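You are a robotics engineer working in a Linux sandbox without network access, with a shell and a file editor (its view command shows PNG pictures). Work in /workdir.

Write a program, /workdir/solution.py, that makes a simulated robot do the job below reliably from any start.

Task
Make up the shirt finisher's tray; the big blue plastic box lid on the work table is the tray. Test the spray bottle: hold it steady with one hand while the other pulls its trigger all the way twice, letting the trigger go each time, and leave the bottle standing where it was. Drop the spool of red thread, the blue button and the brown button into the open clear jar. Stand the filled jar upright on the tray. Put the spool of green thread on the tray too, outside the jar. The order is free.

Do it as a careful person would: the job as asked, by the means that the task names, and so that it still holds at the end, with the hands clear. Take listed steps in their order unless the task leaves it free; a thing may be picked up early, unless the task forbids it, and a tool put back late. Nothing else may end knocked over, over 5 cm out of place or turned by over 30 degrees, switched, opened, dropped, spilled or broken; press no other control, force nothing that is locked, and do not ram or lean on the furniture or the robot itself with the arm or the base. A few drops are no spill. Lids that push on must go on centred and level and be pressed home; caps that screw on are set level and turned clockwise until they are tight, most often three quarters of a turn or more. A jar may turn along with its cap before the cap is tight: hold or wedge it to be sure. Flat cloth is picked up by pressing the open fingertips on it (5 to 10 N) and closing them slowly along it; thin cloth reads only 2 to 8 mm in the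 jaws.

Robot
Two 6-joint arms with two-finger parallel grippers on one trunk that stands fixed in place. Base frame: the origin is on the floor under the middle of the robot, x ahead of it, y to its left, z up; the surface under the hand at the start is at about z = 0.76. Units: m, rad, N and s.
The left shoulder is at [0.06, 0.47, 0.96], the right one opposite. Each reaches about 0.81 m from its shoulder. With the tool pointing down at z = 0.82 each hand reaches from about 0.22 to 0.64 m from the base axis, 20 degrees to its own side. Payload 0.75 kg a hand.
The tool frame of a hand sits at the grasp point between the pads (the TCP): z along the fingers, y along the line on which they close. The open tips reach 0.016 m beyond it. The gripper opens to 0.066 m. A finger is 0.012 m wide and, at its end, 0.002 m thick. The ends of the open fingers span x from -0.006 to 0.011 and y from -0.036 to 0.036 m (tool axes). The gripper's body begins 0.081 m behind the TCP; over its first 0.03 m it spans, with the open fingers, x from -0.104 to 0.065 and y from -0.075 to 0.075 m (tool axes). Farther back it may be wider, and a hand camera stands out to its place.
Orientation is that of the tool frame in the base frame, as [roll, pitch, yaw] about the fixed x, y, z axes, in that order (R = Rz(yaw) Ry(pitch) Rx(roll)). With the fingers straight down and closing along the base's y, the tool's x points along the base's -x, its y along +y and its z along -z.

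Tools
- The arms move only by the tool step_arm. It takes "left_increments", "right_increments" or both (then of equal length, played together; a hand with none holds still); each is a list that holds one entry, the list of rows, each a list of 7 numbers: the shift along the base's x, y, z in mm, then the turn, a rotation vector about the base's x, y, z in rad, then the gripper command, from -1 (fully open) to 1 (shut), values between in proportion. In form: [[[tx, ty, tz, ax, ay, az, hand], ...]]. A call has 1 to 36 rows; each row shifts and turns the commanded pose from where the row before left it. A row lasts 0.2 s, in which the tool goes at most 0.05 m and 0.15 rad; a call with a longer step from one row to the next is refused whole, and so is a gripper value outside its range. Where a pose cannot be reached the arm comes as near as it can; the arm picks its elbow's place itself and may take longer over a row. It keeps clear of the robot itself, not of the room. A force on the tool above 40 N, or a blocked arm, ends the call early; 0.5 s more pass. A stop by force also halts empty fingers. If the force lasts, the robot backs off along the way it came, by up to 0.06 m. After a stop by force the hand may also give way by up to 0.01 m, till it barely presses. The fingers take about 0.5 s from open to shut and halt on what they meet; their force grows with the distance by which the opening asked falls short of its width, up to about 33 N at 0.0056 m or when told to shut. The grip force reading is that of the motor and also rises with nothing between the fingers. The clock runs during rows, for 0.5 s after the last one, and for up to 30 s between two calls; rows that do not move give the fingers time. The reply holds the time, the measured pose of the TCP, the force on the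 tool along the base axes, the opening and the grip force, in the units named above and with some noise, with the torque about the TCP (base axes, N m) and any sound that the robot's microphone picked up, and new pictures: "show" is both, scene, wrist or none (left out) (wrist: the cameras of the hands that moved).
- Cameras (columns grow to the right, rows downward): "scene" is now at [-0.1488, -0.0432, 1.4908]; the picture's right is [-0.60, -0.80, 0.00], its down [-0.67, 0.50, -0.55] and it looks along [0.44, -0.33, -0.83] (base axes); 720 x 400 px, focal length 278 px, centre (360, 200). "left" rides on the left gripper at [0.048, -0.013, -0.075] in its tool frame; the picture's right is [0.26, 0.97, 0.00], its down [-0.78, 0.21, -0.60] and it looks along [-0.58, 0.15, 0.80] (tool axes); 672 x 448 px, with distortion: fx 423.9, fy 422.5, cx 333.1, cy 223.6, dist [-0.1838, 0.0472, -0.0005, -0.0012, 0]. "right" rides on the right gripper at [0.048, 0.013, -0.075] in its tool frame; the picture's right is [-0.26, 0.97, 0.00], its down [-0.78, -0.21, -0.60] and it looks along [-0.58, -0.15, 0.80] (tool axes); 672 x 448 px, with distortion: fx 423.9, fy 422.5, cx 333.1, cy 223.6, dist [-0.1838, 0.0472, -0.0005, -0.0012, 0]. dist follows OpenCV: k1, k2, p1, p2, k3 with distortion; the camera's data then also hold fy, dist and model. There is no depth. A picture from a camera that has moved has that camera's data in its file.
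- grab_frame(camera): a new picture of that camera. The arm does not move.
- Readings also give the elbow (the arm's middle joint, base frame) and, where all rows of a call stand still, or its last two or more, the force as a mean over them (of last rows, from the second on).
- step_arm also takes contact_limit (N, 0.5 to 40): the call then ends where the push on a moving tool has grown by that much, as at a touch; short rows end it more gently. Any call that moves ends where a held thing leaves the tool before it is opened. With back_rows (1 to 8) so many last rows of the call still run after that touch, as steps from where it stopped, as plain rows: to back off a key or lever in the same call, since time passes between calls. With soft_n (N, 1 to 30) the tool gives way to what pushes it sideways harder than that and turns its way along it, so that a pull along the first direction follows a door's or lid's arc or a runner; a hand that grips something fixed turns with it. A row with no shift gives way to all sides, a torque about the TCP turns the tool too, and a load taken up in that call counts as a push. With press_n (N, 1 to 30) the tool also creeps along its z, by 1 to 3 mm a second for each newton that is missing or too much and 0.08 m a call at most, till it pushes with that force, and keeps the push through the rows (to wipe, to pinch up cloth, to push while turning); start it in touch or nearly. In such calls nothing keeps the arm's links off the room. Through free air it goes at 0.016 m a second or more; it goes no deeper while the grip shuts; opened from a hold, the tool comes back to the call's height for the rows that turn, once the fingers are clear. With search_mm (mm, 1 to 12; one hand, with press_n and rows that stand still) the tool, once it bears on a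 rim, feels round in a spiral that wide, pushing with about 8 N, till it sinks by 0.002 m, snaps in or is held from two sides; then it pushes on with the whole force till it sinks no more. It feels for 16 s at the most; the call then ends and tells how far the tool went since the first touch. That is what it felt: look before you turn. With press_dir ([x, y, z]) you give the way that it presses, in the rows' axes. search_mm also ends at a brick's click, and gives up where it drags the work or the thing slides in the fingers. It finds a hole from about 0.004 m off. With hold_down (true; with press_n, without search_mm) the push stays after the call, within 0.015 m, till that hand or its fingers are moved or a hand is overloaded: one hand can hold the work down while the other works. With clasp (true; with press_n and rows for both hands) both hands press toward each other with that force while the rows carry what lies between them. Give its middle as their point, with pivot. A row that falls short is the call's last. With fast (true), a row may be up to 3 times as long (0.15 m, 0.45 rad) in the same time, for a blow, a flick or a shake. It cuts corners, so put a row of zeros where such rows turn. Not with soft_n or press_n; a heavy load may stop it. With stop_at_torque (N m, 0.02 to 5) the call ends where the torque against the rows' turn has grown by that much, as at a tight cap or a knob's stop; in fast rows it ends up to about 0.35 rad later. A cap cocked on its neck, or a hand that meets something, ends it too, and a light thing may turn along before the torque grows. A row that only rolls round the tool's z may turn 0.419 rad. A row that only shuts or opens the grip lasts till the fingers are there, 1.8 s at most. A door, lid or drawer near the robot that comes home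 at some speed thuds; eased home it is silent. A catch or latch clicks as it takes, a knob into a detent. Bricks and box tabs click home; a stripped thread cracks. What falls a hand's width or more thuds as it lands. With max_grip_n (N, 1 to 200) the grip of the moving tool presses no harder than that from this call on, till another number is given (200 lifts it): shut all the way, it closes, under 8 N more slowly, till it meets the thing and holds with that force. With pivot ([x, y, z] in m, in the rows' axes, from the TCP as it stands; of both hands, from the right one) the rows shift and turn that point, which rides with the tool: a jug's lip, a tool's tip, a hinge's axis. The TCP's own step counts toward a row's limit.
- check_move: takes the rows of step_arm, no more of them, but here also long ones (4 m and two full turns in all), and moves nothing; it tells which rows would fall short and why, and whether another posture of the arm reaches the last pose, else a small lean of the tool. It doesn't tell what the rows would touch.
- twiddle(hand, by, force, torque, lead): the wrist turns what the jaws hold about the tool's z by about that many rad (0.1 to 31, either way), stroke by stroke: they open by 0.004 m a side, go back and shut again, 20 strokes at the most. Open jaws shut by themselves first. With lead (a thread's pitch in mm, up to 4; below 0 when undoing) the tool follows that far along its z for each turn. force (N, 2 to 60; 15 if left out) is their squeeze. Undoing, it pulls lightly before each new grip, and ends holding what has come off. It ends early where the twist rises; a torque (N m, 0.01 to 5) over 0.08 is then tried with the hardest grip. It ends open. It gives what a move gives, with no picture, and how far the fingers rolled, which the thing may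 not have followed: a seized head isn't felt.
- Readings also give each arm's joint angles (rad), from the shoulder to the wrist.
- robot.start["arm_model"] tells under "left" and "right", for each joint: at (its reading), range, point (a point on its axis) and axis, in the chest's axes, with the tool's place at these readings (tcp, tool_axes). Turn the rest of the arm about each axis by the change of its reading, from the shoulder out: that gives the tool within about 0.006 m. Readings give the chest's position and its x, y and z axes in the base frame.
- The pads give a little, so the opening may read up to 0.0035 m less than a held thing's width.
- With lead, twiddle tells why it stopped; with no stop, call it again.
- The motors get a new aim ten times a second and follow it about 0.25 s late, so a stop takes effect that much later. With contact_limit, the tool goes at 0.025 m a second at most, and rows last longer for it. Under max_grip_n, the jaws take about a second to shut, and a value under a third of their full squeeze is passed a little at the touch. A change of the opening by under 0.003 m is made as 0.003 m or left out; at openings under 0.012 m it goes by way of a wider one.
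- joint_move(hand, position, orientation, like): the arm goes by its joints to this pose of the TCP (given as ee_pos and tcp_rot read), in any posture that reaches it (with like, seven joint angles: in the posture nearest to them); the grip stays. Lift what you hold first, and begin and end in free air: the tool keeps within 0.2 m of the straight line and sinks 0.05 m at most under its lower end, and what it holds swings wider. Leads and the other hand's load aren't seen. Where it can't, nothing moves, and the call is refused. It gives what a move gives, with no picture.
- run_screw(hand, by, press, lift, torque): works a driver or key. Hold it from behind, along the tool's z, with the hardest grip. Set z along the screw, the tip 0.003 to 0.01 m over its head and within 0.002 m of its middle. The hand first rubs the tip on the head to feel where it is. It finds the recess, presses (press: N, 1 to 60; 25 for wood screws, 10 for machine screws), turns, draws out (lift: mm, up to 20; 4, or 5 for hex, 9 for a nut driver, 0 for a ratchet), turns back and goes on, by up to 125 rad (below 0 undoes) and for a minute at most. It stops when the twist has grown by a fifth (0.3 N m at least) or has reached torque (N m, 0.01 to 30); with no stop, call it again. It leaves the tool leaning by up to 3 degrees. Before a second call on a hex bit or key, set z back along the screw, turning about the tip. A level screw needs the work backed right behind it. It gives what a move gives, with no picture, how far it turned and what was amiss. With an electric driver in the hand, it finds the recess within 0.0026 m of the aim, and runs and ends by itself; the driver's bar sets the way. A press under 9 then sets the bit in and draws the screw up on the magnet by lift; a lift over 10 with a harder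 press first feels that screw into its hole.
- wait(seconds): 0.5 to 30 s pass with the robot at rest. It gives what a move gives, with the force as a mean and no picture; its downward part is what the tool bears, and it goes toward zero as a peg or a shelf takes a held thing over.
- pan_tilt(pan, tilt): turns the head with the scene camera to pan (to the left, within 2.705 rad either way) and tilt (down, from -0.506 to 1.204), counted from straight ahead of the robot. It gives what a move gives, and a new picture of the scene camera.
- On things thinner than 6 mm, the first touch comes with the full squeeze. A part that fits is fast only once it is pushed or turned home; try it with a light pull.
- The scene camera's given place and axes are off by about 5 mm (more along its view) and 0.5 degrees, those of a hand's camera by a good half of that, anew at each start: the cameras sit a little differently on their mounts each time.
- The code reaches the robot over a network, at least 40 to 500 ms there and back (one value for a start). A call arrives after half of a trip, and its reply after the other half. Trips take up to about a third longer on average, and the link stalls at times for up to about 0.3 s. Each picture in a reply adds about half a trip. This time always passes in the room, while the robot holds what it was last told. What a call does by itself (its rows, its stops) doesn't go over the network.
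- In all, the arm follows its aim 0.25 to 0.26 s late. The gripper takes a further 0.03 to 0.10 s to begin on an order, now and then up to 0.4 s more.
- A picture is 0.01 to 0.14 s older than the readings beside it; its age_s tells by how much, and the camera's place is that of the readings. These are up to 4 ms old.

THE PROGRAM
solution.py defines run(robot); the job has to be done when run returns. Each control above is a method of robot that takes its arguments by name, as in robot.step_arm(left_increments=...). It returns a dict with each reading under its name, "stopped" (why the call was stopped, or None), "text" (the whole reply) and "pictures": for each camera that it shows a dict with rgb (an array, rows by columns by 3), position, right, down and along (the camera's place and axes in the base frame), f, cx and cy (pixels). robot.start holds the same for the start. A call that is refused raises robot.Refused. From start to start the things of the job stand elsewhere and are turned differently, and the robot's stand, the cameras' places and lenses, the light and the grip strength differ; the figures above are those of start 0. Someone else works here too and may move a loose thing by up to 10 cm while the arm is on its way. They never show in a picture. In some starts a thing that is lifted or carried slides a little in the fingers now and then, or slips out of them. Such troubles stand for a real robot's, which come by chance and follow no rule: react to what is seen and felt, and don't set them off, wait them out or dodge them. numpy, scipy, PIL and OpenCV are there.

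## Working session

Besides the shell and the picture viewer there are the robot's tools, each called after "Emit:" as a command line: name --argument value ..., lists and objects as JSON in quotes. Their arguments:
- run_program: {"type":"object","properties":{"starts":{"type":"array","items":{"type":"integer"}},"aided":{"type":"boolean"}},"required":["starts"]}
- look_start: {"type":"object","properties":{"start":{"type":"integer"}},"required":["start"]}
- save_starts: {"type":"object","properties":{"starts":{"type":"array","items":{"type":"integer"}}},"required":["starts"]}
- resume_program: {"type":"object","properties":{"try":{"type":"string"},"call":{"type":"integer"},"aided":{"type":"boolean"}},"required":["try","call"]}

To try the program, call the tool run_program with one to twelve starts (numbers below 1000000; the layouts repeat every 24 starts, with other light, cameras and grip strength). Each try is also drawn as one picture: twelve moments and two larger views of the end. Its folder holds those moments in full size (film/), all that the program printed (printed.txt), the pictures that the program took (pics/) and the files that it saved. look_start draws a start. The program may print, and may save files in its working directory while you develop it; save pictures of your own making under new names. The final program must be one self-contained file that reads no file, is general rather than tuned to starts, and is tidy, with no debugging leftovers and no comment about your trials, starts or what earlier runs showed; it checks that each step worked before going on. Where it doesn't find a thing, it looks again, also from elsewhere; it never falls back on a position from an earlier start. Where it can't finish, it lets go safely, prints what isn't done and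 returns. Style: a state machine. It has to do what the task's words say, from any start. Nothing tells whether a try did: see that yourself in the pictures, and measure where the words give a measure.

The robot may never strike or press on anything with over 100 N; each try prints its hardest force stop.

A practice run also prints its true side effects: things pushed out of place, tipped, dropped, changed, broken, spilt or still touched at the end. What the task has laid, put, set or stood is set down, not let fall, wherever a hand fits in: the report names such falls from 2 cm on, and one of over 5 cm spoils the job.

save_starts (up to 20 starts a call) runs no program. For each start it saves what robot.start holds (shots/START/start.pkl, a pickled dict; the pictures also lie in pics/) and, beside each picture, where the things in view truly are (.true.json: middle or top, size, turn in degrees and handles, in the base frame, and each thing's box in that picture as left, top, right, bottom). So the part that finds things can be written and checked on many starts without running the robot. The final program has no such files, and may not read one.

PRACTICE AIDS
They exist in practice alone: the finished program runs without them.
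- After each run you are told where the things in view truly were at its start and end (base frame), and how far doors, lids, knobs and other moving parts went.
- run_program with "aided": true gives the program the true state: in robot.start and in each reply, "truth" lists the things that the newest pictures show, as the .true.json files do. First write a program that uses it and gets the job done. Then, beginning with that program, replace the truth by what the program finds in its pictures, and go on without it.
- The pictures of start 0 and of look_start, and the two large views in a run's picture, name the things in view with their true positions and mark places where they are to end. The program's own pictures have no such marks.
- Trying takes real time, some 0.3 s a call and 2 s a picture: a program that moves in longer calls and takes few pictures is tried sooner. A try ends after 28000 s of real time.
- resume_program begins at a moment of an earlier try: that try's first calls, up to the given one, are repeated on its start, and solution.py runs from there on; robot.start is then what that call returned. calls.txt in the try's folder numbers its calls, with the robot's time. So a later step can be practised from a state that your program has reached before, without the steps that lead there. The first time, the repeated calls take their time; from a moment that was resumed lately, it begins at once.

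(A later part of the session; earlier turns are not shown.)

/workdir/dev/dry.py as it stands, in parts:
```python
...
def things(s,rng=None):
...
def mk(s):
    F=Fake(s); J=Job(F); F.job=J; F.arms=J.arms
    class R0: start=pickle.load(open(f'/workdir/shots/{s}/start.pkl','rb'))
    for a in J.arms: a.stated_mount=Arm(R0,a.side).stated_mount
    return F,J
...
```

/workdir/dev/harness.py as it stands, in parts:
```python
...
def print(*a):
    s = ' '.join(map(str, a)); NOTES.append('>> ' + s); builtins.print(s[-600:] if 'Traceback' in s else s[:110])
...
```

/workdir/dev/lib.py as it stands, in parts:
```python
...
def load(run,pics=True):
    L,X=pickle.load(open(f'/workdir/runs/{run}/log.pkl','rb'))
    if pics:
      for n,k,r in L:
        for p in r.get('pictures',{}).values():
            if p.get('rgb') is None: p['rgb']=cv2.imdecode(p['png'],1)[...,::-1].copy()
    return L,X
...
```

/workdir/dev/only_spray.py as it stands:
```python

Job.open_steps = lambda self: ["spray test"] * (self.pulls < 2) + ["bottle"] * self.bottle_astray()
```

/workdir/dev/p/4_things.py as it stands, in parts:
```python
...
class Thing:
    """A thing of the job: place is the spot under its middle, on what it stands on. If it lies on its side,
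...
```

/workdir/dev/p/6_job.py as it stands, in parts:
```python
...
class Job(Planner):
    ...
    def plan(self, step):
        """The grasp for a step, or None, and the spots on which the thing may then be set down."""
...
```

```bash
cd /workdir/dev && grep -v "confirm tray\|confirm bottle\|confirm green" ../runs/021_start60/notes.txt | cut -c1-130; cat > jt.py <<'E'
import sys; from lib import *
L,X=load(sys.argv[1],False); prev=None
for i,(n,k,r) in enumerate(L):
    o=[(t['name'][-3:],t['centre'],t['tilt']) for t in r.get('truth',[]) if t['name'] in('pin jar','spray bottle')]
    if o!=prev and len(o)==2: print(i,o,r.get('right_ee_pos'),r.get('right_finger_gap')); prev=o
E
python3 jt.py 021_start60 | cut -c1-150
```

```text
9 confirm jar r sh1.00 e-0.04 c0.00 [-7.2  4.3]
11 confirm jar r sh1.00 e-0.02 c0.00 [-3.5 10. ]
11 seek jar None
13 confirm jar r sh1.00 e0.29 c0.00 [10.   4.6]
13 seek jar None
15 confirm jar r sh1.00 e0.25 c0.00 [5.2 3.3]
15 seek jar None
17 confirm jar r sh1.00 e0.23 c0.00 [4.4 7.6]
17 seek jar None
37 seek jar None
37 seek jar [ 335.9 -232.   760. ] 175 lying e1.26 c0.00 s8.2
37 hold jar right 175 -8 [ 0.94  0.04  2.21 -0.16  0.83 -2.01] 2.55
42 confirm jar r sh0.59 e0.91 c0.00 [1.4 1.4]
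45 confirm jar r sh0.68 e0.77 c0.00 [0.1 0.5]
49 confirm jar r sh0.71 e0.71 c0.00 [-0.5 -0.2]
51 at err [ 0.1  0.8 -0.5] F [0.  3.2 7. ] gap 0.066
52 shut err [ 0.3  0.6 -0.5] F [0.12 2.92 6.31] gap 0.0468
54 inhand jar [0.7 0.7 0. ] e0.86 c0.00 s1.00
54 inhand jar [-19.6   2.5 -24.6] e0.66 c0.00 s0.77
61 at err [-0.1  1.2  2.4] F [-14.31  -6.36   9.26] gap 0.047
70 confirm jar l sh1.00 e1.12 c0.00 [-3.5  1.8]
73 seek blue button None
75 seek blue button None
77 seek brown button None
79 seek brown button None
81 seek red spool [565.4 -37.2 779. ] 0  e2.40 c0.30 s1.0
96 seek blue button None
96 seek brown button None
99 confirm jar r sh0.91 e1.24 c0.00 [ 1.3 -0.6]
102 hold None -inf
102 hold green spool right 165 -24 [ 1.13  0.9   0.87 -0.43  1.32 -1.65] 2.35
102 hold green spool right -165 -24 [ 1.08  0.69  1.28 -0.38  0.92 -2.13] 3.40
102 hold green spool right -60 -32 [0.69 0.87 1.   0.59 1.23 1.55] 2.49
102 hold green spool right -180 -16 [ 1.06  0.83  0.96 -0.26  1.22 -2.01] 3.31
102 hold bottle right 207 -24 [ 0.99  0.2   1.37 -0.22  1.22 -2.57] 2.64
113 at err [0.7 0.7 0.7] F [-1.4 -1.8  0.3] gap 0.06
114 shut err [0.7 0.7 0.1] F [1.16 1.94 2.12] gap 0.034
116 inhand bottle [-1.4 -0.2  0. ] e1.08 c0.67 s0.70
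116 inhand bottle [-1.4 -0.2  0.5] e1.14 c0.65 s0.71
119 at err [ 1.4 -0.6  0.9] F [4.44 7.04 7.87] gap 0.034
128 confirm jar r sh1.00 e1.28 c0.00 [ 1.8 -0.4]
128 hold green spool right -60 -32 [0.69 0.87 0.99 0.59 1.23 1.55] 2.46
146 at err [ 0.5 -0.6 -1.8] F [6.1 5.4 4.3] gap 0.0522
147 shut err [-1.  -0.  -2.8] F [2.6  1.38 3.73] gap 0.0228
149 inhand green spool [-0.2  0.1  0. ] e1.34 c0.96 s1.00
149 inhand green spool [-0.  -0.3  1.3] e1.45 c0.96 s1.00
157 at err [ 4.6  0.5 -3.4] F [-1.54 -0.25  9.34] gap 0.022
164 confirm jar r sh0.98 e1.35 c0.00 [-1.8  2.1]
166 hold bottle right 207 -8 [ 1.    0.16  1.33 -0.07  1.53 -2.61] 2.19
175 at err [ 0.2 -0.2  0.9] F [0.  2.6 6.8] gap 0.06
176 shut err [ 0.6 -0.4 -1.1] F [1.   4.72 8.67] gap 0.034
178 inhand bottle [-1.   0.3  0. ] e0.66 c0.39 s0.79
178 inhand bottle [-2.6 -0.5 -2.9] e0.88 c0.42 s0.80
181 at err [3.1 1.3 4.6] F [2.13 2.38 6.8 ] gap 0.034
189 confirm jar r sh0.89 e1.20 c0.00 [ 1.2 -1.9]
>> The job is done.
>> cpu 72
0 [('tle', [0.41, -0.06, 0.86], 0), ('jar', [0.343, -0.23, 0.794], 90)] [0.4697, -0.2387, 1.0066] 0.022
53 [('tle', [0.41, -0.06, 0.86], 0), ('jar', [0.342, -0.23, 0.834], 90)] [0.2806, -0.2136, 0.8422] 0.0468
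55 [('tle', [0.41, -0.06, 0.86], 0), ('jar', [0.464, -0.197, 0.879], 62)] [0.4244, -0.1617, 0.9068] 0.047
56 [('tle', [0.41, -0.06, 0.86], 0), ('jar', [0.525, -0.123, 0.882], 38)] [0.5078, -0.0879, 0.9241] 0.047
57 [('tle', [0.41, -0.06, 0.86], 0), ('jar', [0.566, -0.052, 0.88], 2)] [0.557, -0.0511, 0.9249] 0.047
58 [('tle', [0.41, -0.06, 0.86], 0), ('jar', [0.566, -0.052, 0.869], 2)] [0.556, -0.0515, 0.9132] 0.047
59 [('tle', [0.41, -0.06, 0.86], 0), ('jar', [0.566, -0.052, 0.868], 2)] None None
60 [('tle', [0.41, -0.06, 0.86], 0), ('jar', [0.566, -0.052, 0.846], 2)] [0.5553, -0.0514, 0.8902] 0.047
61 [('tle', [0.41, -0.06, 0.86], 0), ('jar', [0.566, -0.051, 0.846], 1)] [0.5553, -0.0496, 0.8898] 0.047
62 [('tle', [0.41, -0.06, 0.86], 0), ('jar', [0.566, -0.05, 0.845], 0)] [0.5544, -0.05, 0.8825] 0.053
115 [('tle', [0.409, -0.062, 0.869], 1), ('jar', [0.566, -0.05, 0.845], 0)] [0.3997, -0.0487, 0.9744] 0.034
117 [('tle', [0.326, -0.104, 0.865], 1), ('jar', [0.566, -0.05, 0.845], 0)] [0.3161, -0.0897, 0.97] 0.034
118 [('tle', [0.328, -0.104, 0.86], 1), ('jar', [0.566, -0.05, 0.845], 0)] [0.3169, -0.0898, 0.9654] 0.034
119 [('tle', [0.328, -0.103, 0.86], 1), ('jar', [0.566, -0.05, 0.845], 0)] [0.317, -0.0897, 0.9654] 0.034
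120 [('tle', [0.328, -0.105, 0.86], 0), ('jar', [0.566, -0.05, 0.845], 0)] [0.3153, -0.0897, 0.9638] 0.0412
177 [('tle', [0.328, -0.107, 0.864], 1), ('jar', [0.566, -0.05, 0.845], 0)] [0.3225, -0.0963, 0.9711] 0.0342
179 [('tle', [0.409, -0.06, 0.866], 1), ('jar', [0.566, -0.05, 0.845], 0)] [0.4028, -0.0505, 0.9733] 0.034
180 [('tle', [0.412, -0.058, 0.86], 1), ('jar', [0.566, -0.05, 0.845], 0)] [0.4067, -0.0484, 0.9678] 0.034
182 [('tle', [0.412, -0.057, 0.86], 0), ('jar', [0.566, -0.05, 0.845], 0)] [0.4055, -0.05, 0.9643] 0.0412
```

View /workdir/runs/021_start60/film.png

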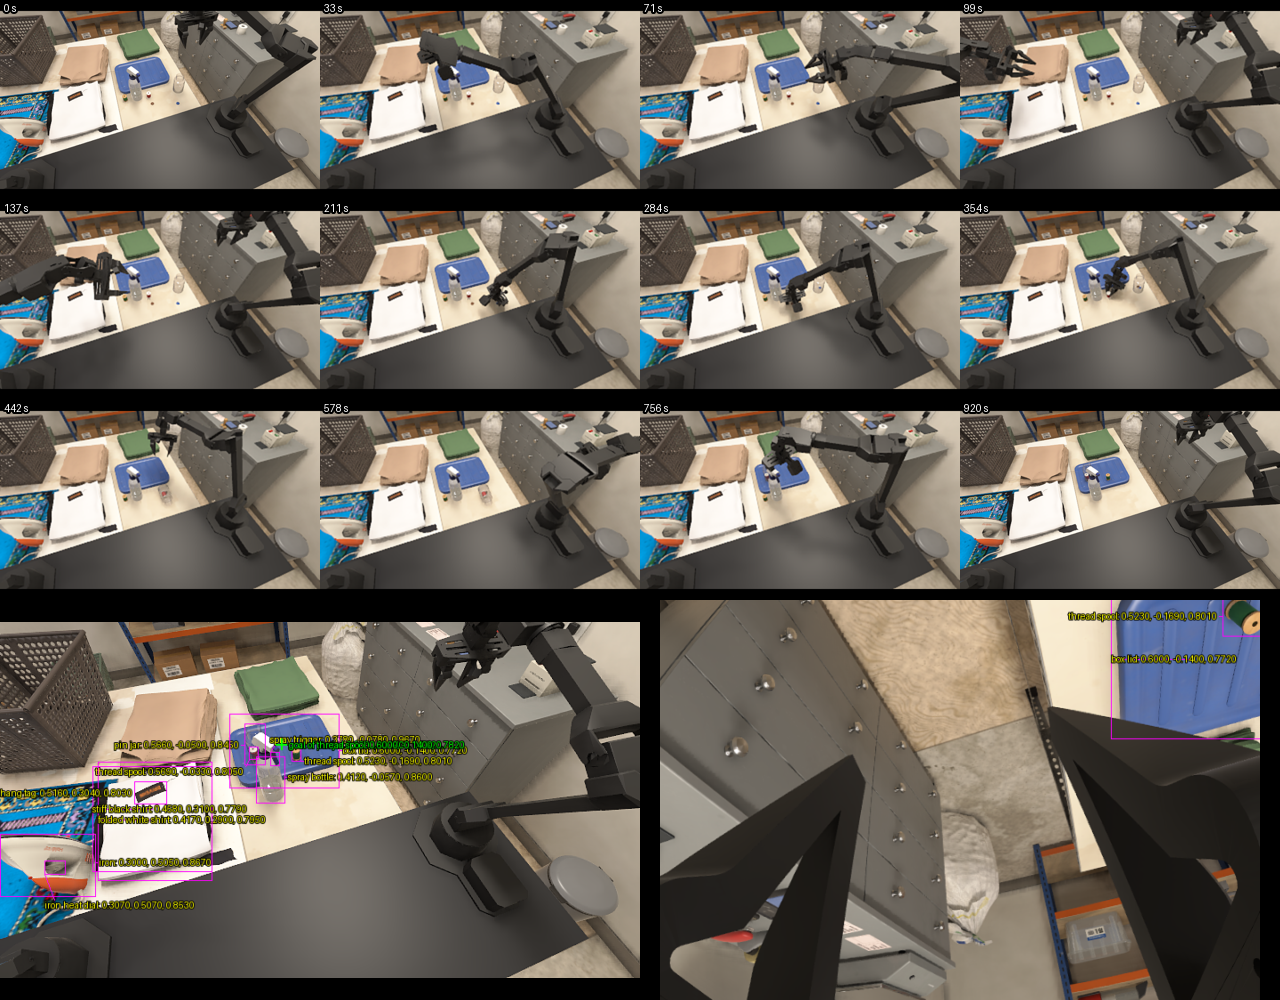

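```bash
cd /workdir && for f in runs/01[4-9]*/printed.txt runs/02*/printed.txt; do grep -v "cpu\|job is done\|no longer where it was" $f | grep -v "^[0-9]" | sed "s|^|$(echo $f | cut -d/ -f2) |" | cut -c1-125; done | uniq | head -50; cd dev; cat > t48.py <<'E'
import sys
sys.argv=['x','-']
from dry import *
for run,call in (('021_start60',102),('019_start36',240)):
    L,X=load(run,False); s=[x for x in X if x[0]=='confirm' and x[1]<=call][-1]
    F,J=mk(12); J.things={k:Thing(k,*v) for k,v in s[2].items()}; lib.trace=trace; print({k:t.place.round(3).tolist() for k,t in J.things.items()})
    J.plan('green spool'); J.screened=lambda t,c,m:np.zeros(len(c),bool); J.plan('green spool')
E
python3 t48.py
```

```text
014_start0 ", line 1130, in run
014_start0     state = state()
014_start0   File "solution.py", line 1442, in choose
014_start0     steps = [step for step in self.open_steps() if self.setbacks[step] < 7]
014_start0                               ~~~~~~~~~~~~~~~^^
014_start0   File "solution.py", line 1703, in <lambda>
014_start0     Job.open_steps = lambda self: ["spray test"] * (self.pulls < 2 and self.setbacks["spray test"] < 2) + ["bottle
014_start0                                                                                                           ~~~~~~~~
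014_start0 TypeError: can't multiply sequence by non-int of type 'numpy.bool'
014_start0 
014_start19 spray test: the right hand touched something on its way
014_start2 the trigger is not where it should be
014_start2 spray test: the trigger is not where it should be
014_start2 ", line 1130, in run
014_start2     state = state()
014_start2   File "solution.py", line 1442, in choose
014_start2     steps = [step for step in self.open_steps() if self.setbacks[step] < 7]
014_start2                               ~~~~~~~~~~~~~~~^^
014_start2   File "solution.py", line 1703, in <lambda>
014_start2     Job.open_steps = lambda self: ["spray test"] * (self.pulls < 2 and self.setbacks["spray test"] < 2) + ["bottle
014_start2                                                                                                           ~~~~~~~~
014_start2 TypeError: can't multiply sequence by non-int of type 'numpy.bool'
014_start2 
014_start4 the trigger is not where it should be
014_start4 spray test: the trigger is not where it should be
014_start4 spray test: a move of the right arm was refused: -1.0020202020202023 is not a number from -1 to 1
014_start4 lution.py", line 1636, in report
014_start4                                                          ~~~~~~~~~~~~~~~^^
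014_start4   File "solution.py", line 1703, in <lambda>
014_start4     Job.open_steps = lambda self: ["spray test"] * (self.pulls < 2 and self.setbacks["spray test"] < 2) + ["bottle
014_start4                                                                                                           ~~~~~~~~
014_start4 TypeError: can't multiply sequence by non-int of type 'numpy.bool'
014_start4 
015_start11 spray test: the fingers did not bear on the trigger as they should (opening 0.034 m)
015_start11 looking: the left arm did not get where it was sent
015_start19 brown button: the right arm stopped in row 14 (right hand): the held thing left the tool; the commanded pose i
015_start19 spray test: the fingers did not bear on the trigger as they should (opening 0.035 m)
015_start19 spray test: the trigger is not where it should be
015_start19 looking: the right arm did not get where it was sent
015_start19 looking: no way found to do: brown button
015_start19 Not done: brown button, bottle
015_start5 spray test: the right arm stopped in row 6 (right hand): the arm was blocked (hand on the other arm); the comm
015_start5 looking: the left arm did not get where it was sent
015_start6 spray test: the right arm stopped in row 6 (right hand): the arm was blocked (hand on the other arm); the comm
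015_start6 looking: the left arm did not get where it was sent
015_start9 spray test: the fingers did not bear on the trigger as they should (opening 0.031 m)
016_start10 spray test: it has slipped out of the fingers
016_start15 spray test: the trigger went only 18 degrees
017_start10 brown button: the fingers did not get hold of it (opening 0.026 m)
017_start15 blue button: the right arm stopped in row 4 (right hand): the held thing left the tool; the commanded pose is 
{'tray': [0.595, -0.145, 0.76], 'bottle': [0.405, -0.061, 0.76], 'green spool': [0.411, 0.013, 0.76], 'jar': [0.561, -0.055, 0.779]}
-1 hold None -inf
-1 hold None -inf
{'tray': [0.594, -0.148, 0.76], 'bottle': [0.406, -0.064, 0.76], 'jar': [0.536, -0.117, 0.779], 'green spool': [0.412, 0.013, 0.76]}
-1 hold None -inf
-1 hold None -inf
```

```bash
cd /workdir; cat dev/build.sh; wc -l dev/p/*.py; cat dev/dry2.sh; ls runs | tail -30
```

```text
cd /workdir/dev; cat p/*.py trace.py harness.py $@ > ../solution.py; python3 -c "compile(open('../solution.py').read(),'s','exec')"
  204 dev/p/1_base.py
  185 dev/p/2_arm.py
  191 dev/p/3_view.py
  333 dev/p/4_things.py
  213 dev/p/5_plan.py
  667 dev/p/6_job.py
 1793 total
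export OMP_NUM_THREADS=1; cd /workdir/dev; (timeout 550 python3 dry.py $1 $(seq 0 11) > /tmp/a.txt 2>&1 & timeout 550 python3 dry.py $1 $(seq 12 23) > /tmp/b.txt 2>&1; wait); cat /tmp/a.txt /tmp/b.txt > /tmp/dry.txt
017_start20
017_start21
017_start22
017_start23
018_start24
018_start25
018_start26
018_start27
018_start28
018_start29
018_start30
018_start31
018_start32
018_start33
018_start34
018_start35
019_start36
019_start37
019_start38
019_start43
019_start48
019_start53
020_start40
020_start42
020_start46
020_start57
020_start60
020_start72
020_start77
021_start60
```

```bash
cd /workdir; cat dev/p/1_base.py dev/p/2_arm.py
```

```text
"""Makes up the shirt finisher's tray and tests the spray bottle.

The hands first photograph the table. These pictures calibrate both arms and show where the
things are. A state machine then does one part of the job after the other, looking again before
every grasp and checking every result. Units are m, rad and N, in the base frame.
"""
import collections
import contextlib
import copy
import itertools

import cv2
import numpy as np
from scipy.optimize import differential_evolution, least_squares
from scipy.sparse.csgraph import dijkstra
from scipy.spatial.distance import cdist
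from scipy.spatial.transform import Rotation

TABLE = 0.76
UP = np.array([0.0, 0.0, 1.0])
LEVEL = np.eye(3)[:2]


class Failure(Exception):
    """A step did not work."""


# ---------------------------------------------------------------- geometry

def unit(v):
    v = np.asarray(v, float)
    return v / np.maximum(np.linalg.norm(v, axis=-1, keepdims=True), 1e-12)


def heading(angle):
    """Level unit vectors at these angles from the x axis."""
    return np.stack([np.cos(angle), np.sin(angle), np.zeros_like(angle)], -1)


def spin(axis, angle):
    """Rotation matrices about the x (0), y (1) or z (2) axis."""
    angle = np.asarray(angle, float)
    i, j = (axis + 1) % 3, (axis + 2) % 3
    m = np.zeros(angle.shape + (3, 3))
    m[..., axis, axis] = 1
    m[..., i, i] = m[..., j, j] = np.cos(angle)
    m[..., j, i] = np.sin(angle)
    m[..., i, j] = -np.sin(angle)
    return m


def rotation_vector(matrix):
    return Rotation.from_matrix(matrix).as_rotvec()


def pointing(yaw, tilt):
    """Tool axes with a level closing line; the fingers lean by tilt from straight down toward yaw."""
    return spin(2, yaw) @ spin(1, np.pi - np.asarray(tilt, float))


def yaw_of(axes):
    return np.arctan2(-axes[..., 0, 1], axes[..., 1, 1])


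def tilt_of(axes):
    return np.arctan2(-axes[..., 2, 0], -axes[..., 2, 2])


def combinations(*values):
    """Every combination of the values, as one flat array for each argument."""
    return [a.ravel() for a in np.meshgrid(*values, indexing="ij")]


# ---------------------------------------------------------------- the arms' shape

SHOULDER = {"left": np.array([0.06, 0.47, 0.96]), "right": np.array([0.06, -0.47, 0.96])}
MIRROR = {"left": -1.0, "right": 1.0}
UPPER_ARM, FOREARM, HAND = np.array([0.05955, 0.0, 0.3]), 0.3, 0.2
JOINT_LOW = np.array([-2.9, -1.6, 0.6, -2.9, -1.7, -2.9])
JOINT_HIGH = np.array([2.9, 1.15, 2.85, 2.9, 2.05, 2.9])
STRAIGHT_WRIST = 0.3            # a wrist that is bent by less than this is nearly singular
FULL_GAP = 0.066
TIP = np.array([0.0036, 0.0, 0.0158])   # middle of the fingers' ends, in the tool frame
TIP_HALF_WIDTH = 0.0047
NO_LOAD = np.zeros((0, 3))

# Spheres (x, y, z, radius) that fill a finger, y counted from its pad, and the gripper's body.
FINGER = 1e-3 * np.array([
    [1, 1.5, 13.3, 2.5], [6.3, 1.5, 13.3, 2.5], [0, 3.5, 6, 4], [6.5, 3.5, 6, 4],
    [0, 5.5, -4, 5.5], [7, 5.5, -4, 5.5], [-1, 8, -16, 8], [8, 8, -16, 8],
    [-2, 11, -32, 11], [9, 11, -32, 11], [-2, 14, -52, 14], [16, 14, -52, 14],
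    [-2, 15, -72, 15], [16, 15, -72, 15]])
BODY = 1e-3 * np.array(
    [[x, y, -98, 20] for x in (-10, 14) for y in (-58, -29, 0, 29, 58)]
    + [[-78, -10, -108, 30], [-78, 10, -108, 30], [-45, 0, -118, 27], [48, -13, -86, 22],
       [48, 13, -86, 22], [0, 0, -130, 42], [0, 0, -165, 38], [0, 0, -200, 42]])


def links(side, q):
    """Elbow, wrist, TCP and tool axes for joint angles q."""
    axes = spin(2, q[..., 0]) @ spin(1, q[..., 1])
    elbow = SHOULDER[side] + axes @ UPPER_ARM
    axes = axes @ spin(1, q[..., 2])
    wrist = elbow + FOREARM * axes[..., 2]
    axes = axes @ spin(2, q[..., 3]) @ spin(1, q[..., 4]) @ spin(2, q[..., 5])
    return elbow, wrist, wrist + HAND * axes[..., 2], axes


def forward(side, q):
    return links(side, q)[2:]


def inverse(side, position, axes, bend):
    """Joint angles for tool poses, with the wrist bent to the side of bend; NaN if out of reach."""
    d = position - HAND * axes[..., 2] - SHOULDER[side]
    out = np.hypot(d[..., 0], d[..., 1])
    upper, crook = np.linalg.norm(UPPER_ARM), np.arctan2(UPPER_ARM[0], UPPER_ARM[2])
    cosine = (out ** 2 + d[..., 2] ** 2 - upper ** 2 - FOREARM ** 2) / (2 * upper * FOREARM)
    fold = np.arccos(np.clip(cosine, -1, 1))
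    waist = np.arctan2(d[..., 1], d[..., 0])
    lift = np.arctan2(out, d[..., 2]) - np.arctan2(FOREARM * np.sin(fold), upper + FOREARM * cosine)
    m = np.swapaxes(spin(2, waist) @ spin(1, lift + fold), -1, -2) @ axes
    q = np.stack([waist, lift - crook, fold + crook,
                  np.arctan2(bend * m[..., 1, 2], bend * m[..., 0, 2]),
                  bend * np.arccos(np.clip(m[..., 2, 2], -1, 1)),
                  np.arctan2(bend * m[..., 2, 1], -bend * m[..., 2, 0])], -1)
    good = ((q > JOINT_LOW) & (q < JOINT_HIGH)).all(-1) & (np.abs(q[..., 4]) > STRAIGHT_WRIST)
    return np.where(good[..., None], q, np.nan)


def reachable(q):
    return np.isfinite(q[..., 0])


def arm_spheres(side, q, gap, load=NO_LOAD):
    """Centres and radii of spheres that fill the arm: first its load, then the fingers, then the rest."""
    finger = FINGER + [0, gap / 2, 0, 0]
    hand = np.vstack([np.c_[load, np.zeros(len(load))], finger, finger * [1, -1, 1, 1], BODY])
    elbow, wrist, tcp, axes = links(side, q)
    centres = [tcp[..., None, :] + hand[:, :3] @ np.swapaxes(axes, -1, -2),
               wrist[..., None, :] + np.linspace(0.17, 1, 6)[:, None] * (elbow - wrist)[..., None, :]]
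    return np.concatenate(centres, -2), np.r_[hand[:, 3], np.full(5, 0.042), 0.055]


# ---------------------------------------------------------------- obstacles and routes

def block(centre, z, half=(0.0, 0.0), corner=0.0, yaw=0.0, skin=0.0):
    """An upright block from z[0] to z[1], grown by corner sideways and by skin all round."""
    return [centre[0], centre[1], z[0], z[1], half[0], half[1], corner, yaw, skin]


def distances(points, blocks):
    """Signed distance of each point to the nearest of the blocks."""
    x, y, low, high, half_x, half_y, corner, yaw, skin = np.array(blocks, np.float32).T
    points = points.astype(np.float32)
    dx, dy, z = points[..., :1] - x, points[..., 1:2] - y, points[..., 2:]
    a = np.abs(dx * np.cos(yaw) + dy * np.sin(yaw)) - half_x
    b = np.abs(dy * np.cos(yaw) - dx * np.sin(yaw)) - half_y

    def join(u, v):
        return np.sqrt(np.maximum(u, 0) ** 2 + np.maximum(v, 0) ** 2) + np.minimum(np.maximum(u, v), 0)

    return (join(join(a, b) - corner, np.maximum(low - z, z - high)) - skin).min(-1)


def shortest_route(nodes, tolls, weights, passable):
    """The numbers of the nodes on a short chain of passable legs, or None. It leads from the first node
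    to one of the goals, which are the next nodes; tolls adds a cost to each goal."""
    cost = cdist(nodes * weights, nodes * weights) + 0.01
    cost[cost > np.sort(cost, axis=1)[:, min(16, len(nodes) - 1), None]] = 0
    known = {}

    def free(a, b):
        if (a, b) not in known:
            known[a, b] = passable(nodes[a], nodes[b])
        return known[a, b]

    for _ in range(150):
        length, before = dijkstra(cost, directed=False, indices=0, return_predecessors=True)
        chain = [1 + np.argmin(length[1:1 + len(tolls)] + tolls)]
        if not np.isfinite(length[chain[0]]):
            return None
        while chain[0] != 0:
            chain.insert(0, before[chain[0]])
        blocked = [leg for leg in zip(chain, chain[1:]) if not free(*leg)]
        for a, b in blocked:
            cost[a, b] = cost[b, a] = 0
        if not blocked:
            route = [0]
            while route[-1] != chain[-1]:
                route.append(next(node for node in reversed(chain) if free(route[-1], node)))
            return route
    return None


def between(a, b, count):
    return a + np.linspace(0, 1, int(count) + 1)[:, None] * (b - a)


def eased(count):
    """Shares of a move for so many rows, starting and ending gently."""
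    share = np.linspace(0, 1, int(count) + 1)[1:]
    return share - 0.1 * np.sin(2 * np.pi * share)


# ---------------------------------------------------------------- moving an arm

class Arm:
    """One arm. Joint angles are true ones: the readings plus the calibrated offsets."""

    def __init__(self, robot, side):
        self.robot, self.side, self.partner = robot, side, None
        self.errors = np.zeros(12)          # joint offsets, then the camera's shift and turn on its mount
        self.opening = FULL_GAP             # as commanded
        self.load, self.carried = NO_LOAD, None
        self.drift = np.zeros(6)            # which way each joint last ran, from -1 to 1
        self.bias = np.zeros(6)
        self.read(robot.start)
        self.rejoin()
        first = View(robot.start["pictures"][side], self)
        self.stated_mount, self.frame = first.mount, first.filled

    def read(self, reply):
        q, mirror = reply[self.side + "_joint angles"], MIRROR[self.side]
        self.reading = np.array([mirror * q[0], q[1], q[3], mirror * q[4], q[5], mirror * q[6]])
        self.gap = reply[self.side + "_finger_gap"]
        self.force = np.array(reply.get(self.side + "_mean force") or reply[self.side + "_ft_force"])

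    @property
    def q(self):
        return self.reading + self.errors[:6]

    @property
    def pose(self):
        return forward(self.side, self.q)

    @property
    def mount(self):
        return corrected(self.stated_mount, self.errors)

    def solve(self, position, axes):
        return inverse(self.side, position, axes, np.sign(self.q[4]))

    def call(self, control, **arguments):
        try:
            reply = getattr(self.robot, control)(**arguments)
        except self.robot.Refused as refusal:
            raise Failure(f"a move of the {self.side} arm was refused: {refusal}") from None
        self.read(reply)
        self.partner.read(reply)
        return reply

    def lag(self, q):
        """How far the command has to lead the joints to make up for their load and friction."""
        elbow, wrist, tcp, _ = links(self.side, q)
        torque = (7.9 * elbow + 8.9 * wrist + 2.3 * tcp - 19.1 * SHOULDER[self.side]) @ heading(q[0])
        sag = np.array([0, -3.0 * torque, -7, 0, 0, 0])
        friction = np.array([3, 5 + 1.5 * abs(torque), 7.5, 3.5, 4.5, 3])
        return 1e-3 * (sag + friction * self.drift)

    def rejoin(self):
        """Takes up the command again where a stop or a press has left the arm."""
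        self.target, self.bias, self.exact = self.q, np.zeros(6), False
        self.sent = self.command(self.q)

    def halt(self, reason):
        """Takes note of a stop, which may set the commands of both arms to where they are."""
        self.rejoin()
        self.partner.exact = False
        if "is now the measured one" in reason:
            self.partner.rejoin()
            for arm in (self, self.partner):
                arm.sent = forward(arm.side, arm.reading)

    def command(self, q):
        return forward(self.side, q - self.errors[:6] + self.lag(q) + self.bias)

    def row(self, q):
        self.drift = np.clip(self.drift + (q - self.target) / 0.002, -1, 1)
        self.target = q
        position, axes = self.command(q)
        shift, turn = position - self.sent[0], rotation_vector(axes @ self.sent[1].T)
        self.sent = position, axes
        return [*map(float, 1000 * shift), *map(float, turn), float(np.clip(1 - 2 * self.opening / FULL_GAP, -1, 1))]

    def follow(self, path, **options):
        """Plays one row for each set of joint angles. Tells whether an asked-for touch ended it."""
        for first in range(0, len(path), 36):
            before = self.sent
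            rows = [self.row(q) for q in path[first:first + 36]]
            try:
                reply = self.call("step_arm", **{self.side + "_increments": [rows]}, **options)
            except Failure:
                self.sent, self.target = before, self.q
                raise
            if reply["stopped"]:
                self.halt(reply["stopped"])
                if "as much as was asked" in reply["stopped"]:
                    return True
                raise Failure(f"the {self.side} arm {reply['stopped']}")
            if "press_n" in options:
                self.rejoin()
        return False

    def leap(self, q):
        """Goes by the joints, which is the way through a straight wrist."""
        position, axes = self.command(q)
        mirror = MIRROR[self.side]
        like = [mirror * q[0], q[1], 0, q[2], mirror * q[3], q[4], mirror * q[5]]
        reply = self.call("joint_move", hand=self.side, position=position.tolist(), like=list(map(float, like)),
                          orientation=Rotation.from_matrix(axes).as_euler("xyz").tolist())
        self.sent, self.target, self.exact = (position, axes), q, True
        if reply["stopped"]:
            self.halt(reply["stopped"])
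            raise Failure(f"the {self.side} arm {reply['stopped']}")

    def relax(self):
        """Drops all corrections and, if the command is known only roughly, sets it anew."""
        self.bias = np.zeros(6)
        if not self.exact:
            self.leap(self.q)

    def swing(self, q):
        """Moves on a straight line in joint space."""
        start = self.target
        positions, axes = forward(self.side, between(start, q, 20))
        way = np.linalg.norm(np.diff(positions, axis=0), axis=1).max()
        turn = np.linalg.norm(rotation_vector(axes[1:] @ np.swapaxes(axes[:-1], 1, 2)), axis=1).max()
        pace = 0.75 if self.carried else 1.0
        count = 2 + 20 * max(way / 0.024, turn / 0.08, np.abs(q - start).max() / 20 / 0.1) / pace
        path = start + eased(count)[:, None] * (q - start)
        straight = np.flatnonzero(np.abs(path[:, 4]) < 0.8 * STRAIGHT_WRIST)
        if len(straight):
            self.follow(path[:straight[0]])
            self.leap(path[min(straight[-1] + 1, len(path) - 1)])
            path = path[straight[-1] + 2:]
        self.follow(path)
        if np.abs(self.q - q).max() > 0.12:
            self.rejoin()
            raise Failure(f"the {self.side} arm did not get where it was sent")

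    def slide(self, position, axes=None, step=0.008, **options):
        """Moves the tool on a straight line. Tells whether an asked-for touch ended the move."""
        start, start_axes = forward(self.side, self.target)
        turn = np.zeros(3) if axes is None else rotation_vector(axes @ start_axes.T)
        share = eased(1.5 + max(np.linalg.norm(position - start) / step, np.linalg.norm(turn) / 0.05))[:, None]
        path = self.solve(start + share * (position - start),
                          Rotation.from_rotvec(share * turn).as_matrix() @ start_axes)
        if not reachable(path).all() or np.abs(np.diff(np.vstack([self.target, path]), axis=0)).max() > 0.5:
            raise Failure(f"the {self.side} arm cannot move straight to {np.round(position, 3)}")
        return self.follow(path, **options)

    def settle(self, tolerance=0.0015):
        """Corrects the command until the tool has come to its target."""
        goal = self.target
        for _ in range(5):
            if np.linalg.norm(self.pose[0] - forward(self.side, goal)[0]) < tolerance:
                return
            error = np.clip(goal - self.q, -0.03, 0.03)
            self.drift = np.clip(self.drift + np.sign(error) * np.maximum(np.abs(error) - 0.001, 0) / 0.004, -1, 1)
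            self.bias = np.clip(self.bias + 0.7 * error, -0.05, 0.05)
            self.follow([goal, goal])

    def slacken(self):
        """Sets the command to where the arm is, so that it pulls to no side."""
        self.target, self.drift, self.bias = self.q, np.zeros(6), np.zeros(6)
        self.follow([self.target])

    def touch_down(self):
        """Lowers the tool until it, or what it holds, rests on something."""
        for _ in range(6):
            height = self.pose[0][2]
            self.follow([self.target] * 8, press_n=4, press_dir=[0, 0, -1])
            if height - self.pose[0][2] < 0.001:
                return
        raise Failure(f"the {self.side} hand found nothing to rest on")

    def open(self, gap=FULL_GAP, steps=1):
        self.load, self.carried = NO_LOAD, None
        for self.opening in np.linspace(self.gap, min(gap, FULL_GAP), steps + 1)[1:]:
            self.follow([self.target])

    def shut(self, force):
        self.opening = 0.0
        self.follow([self.target] * 8, max_grip_n=force)

    def photograph(self, mask_partner=True):
        return View(self.robot.grab_frame(camera=self.side)["pictures"][self.side], self, mask_partner)
```

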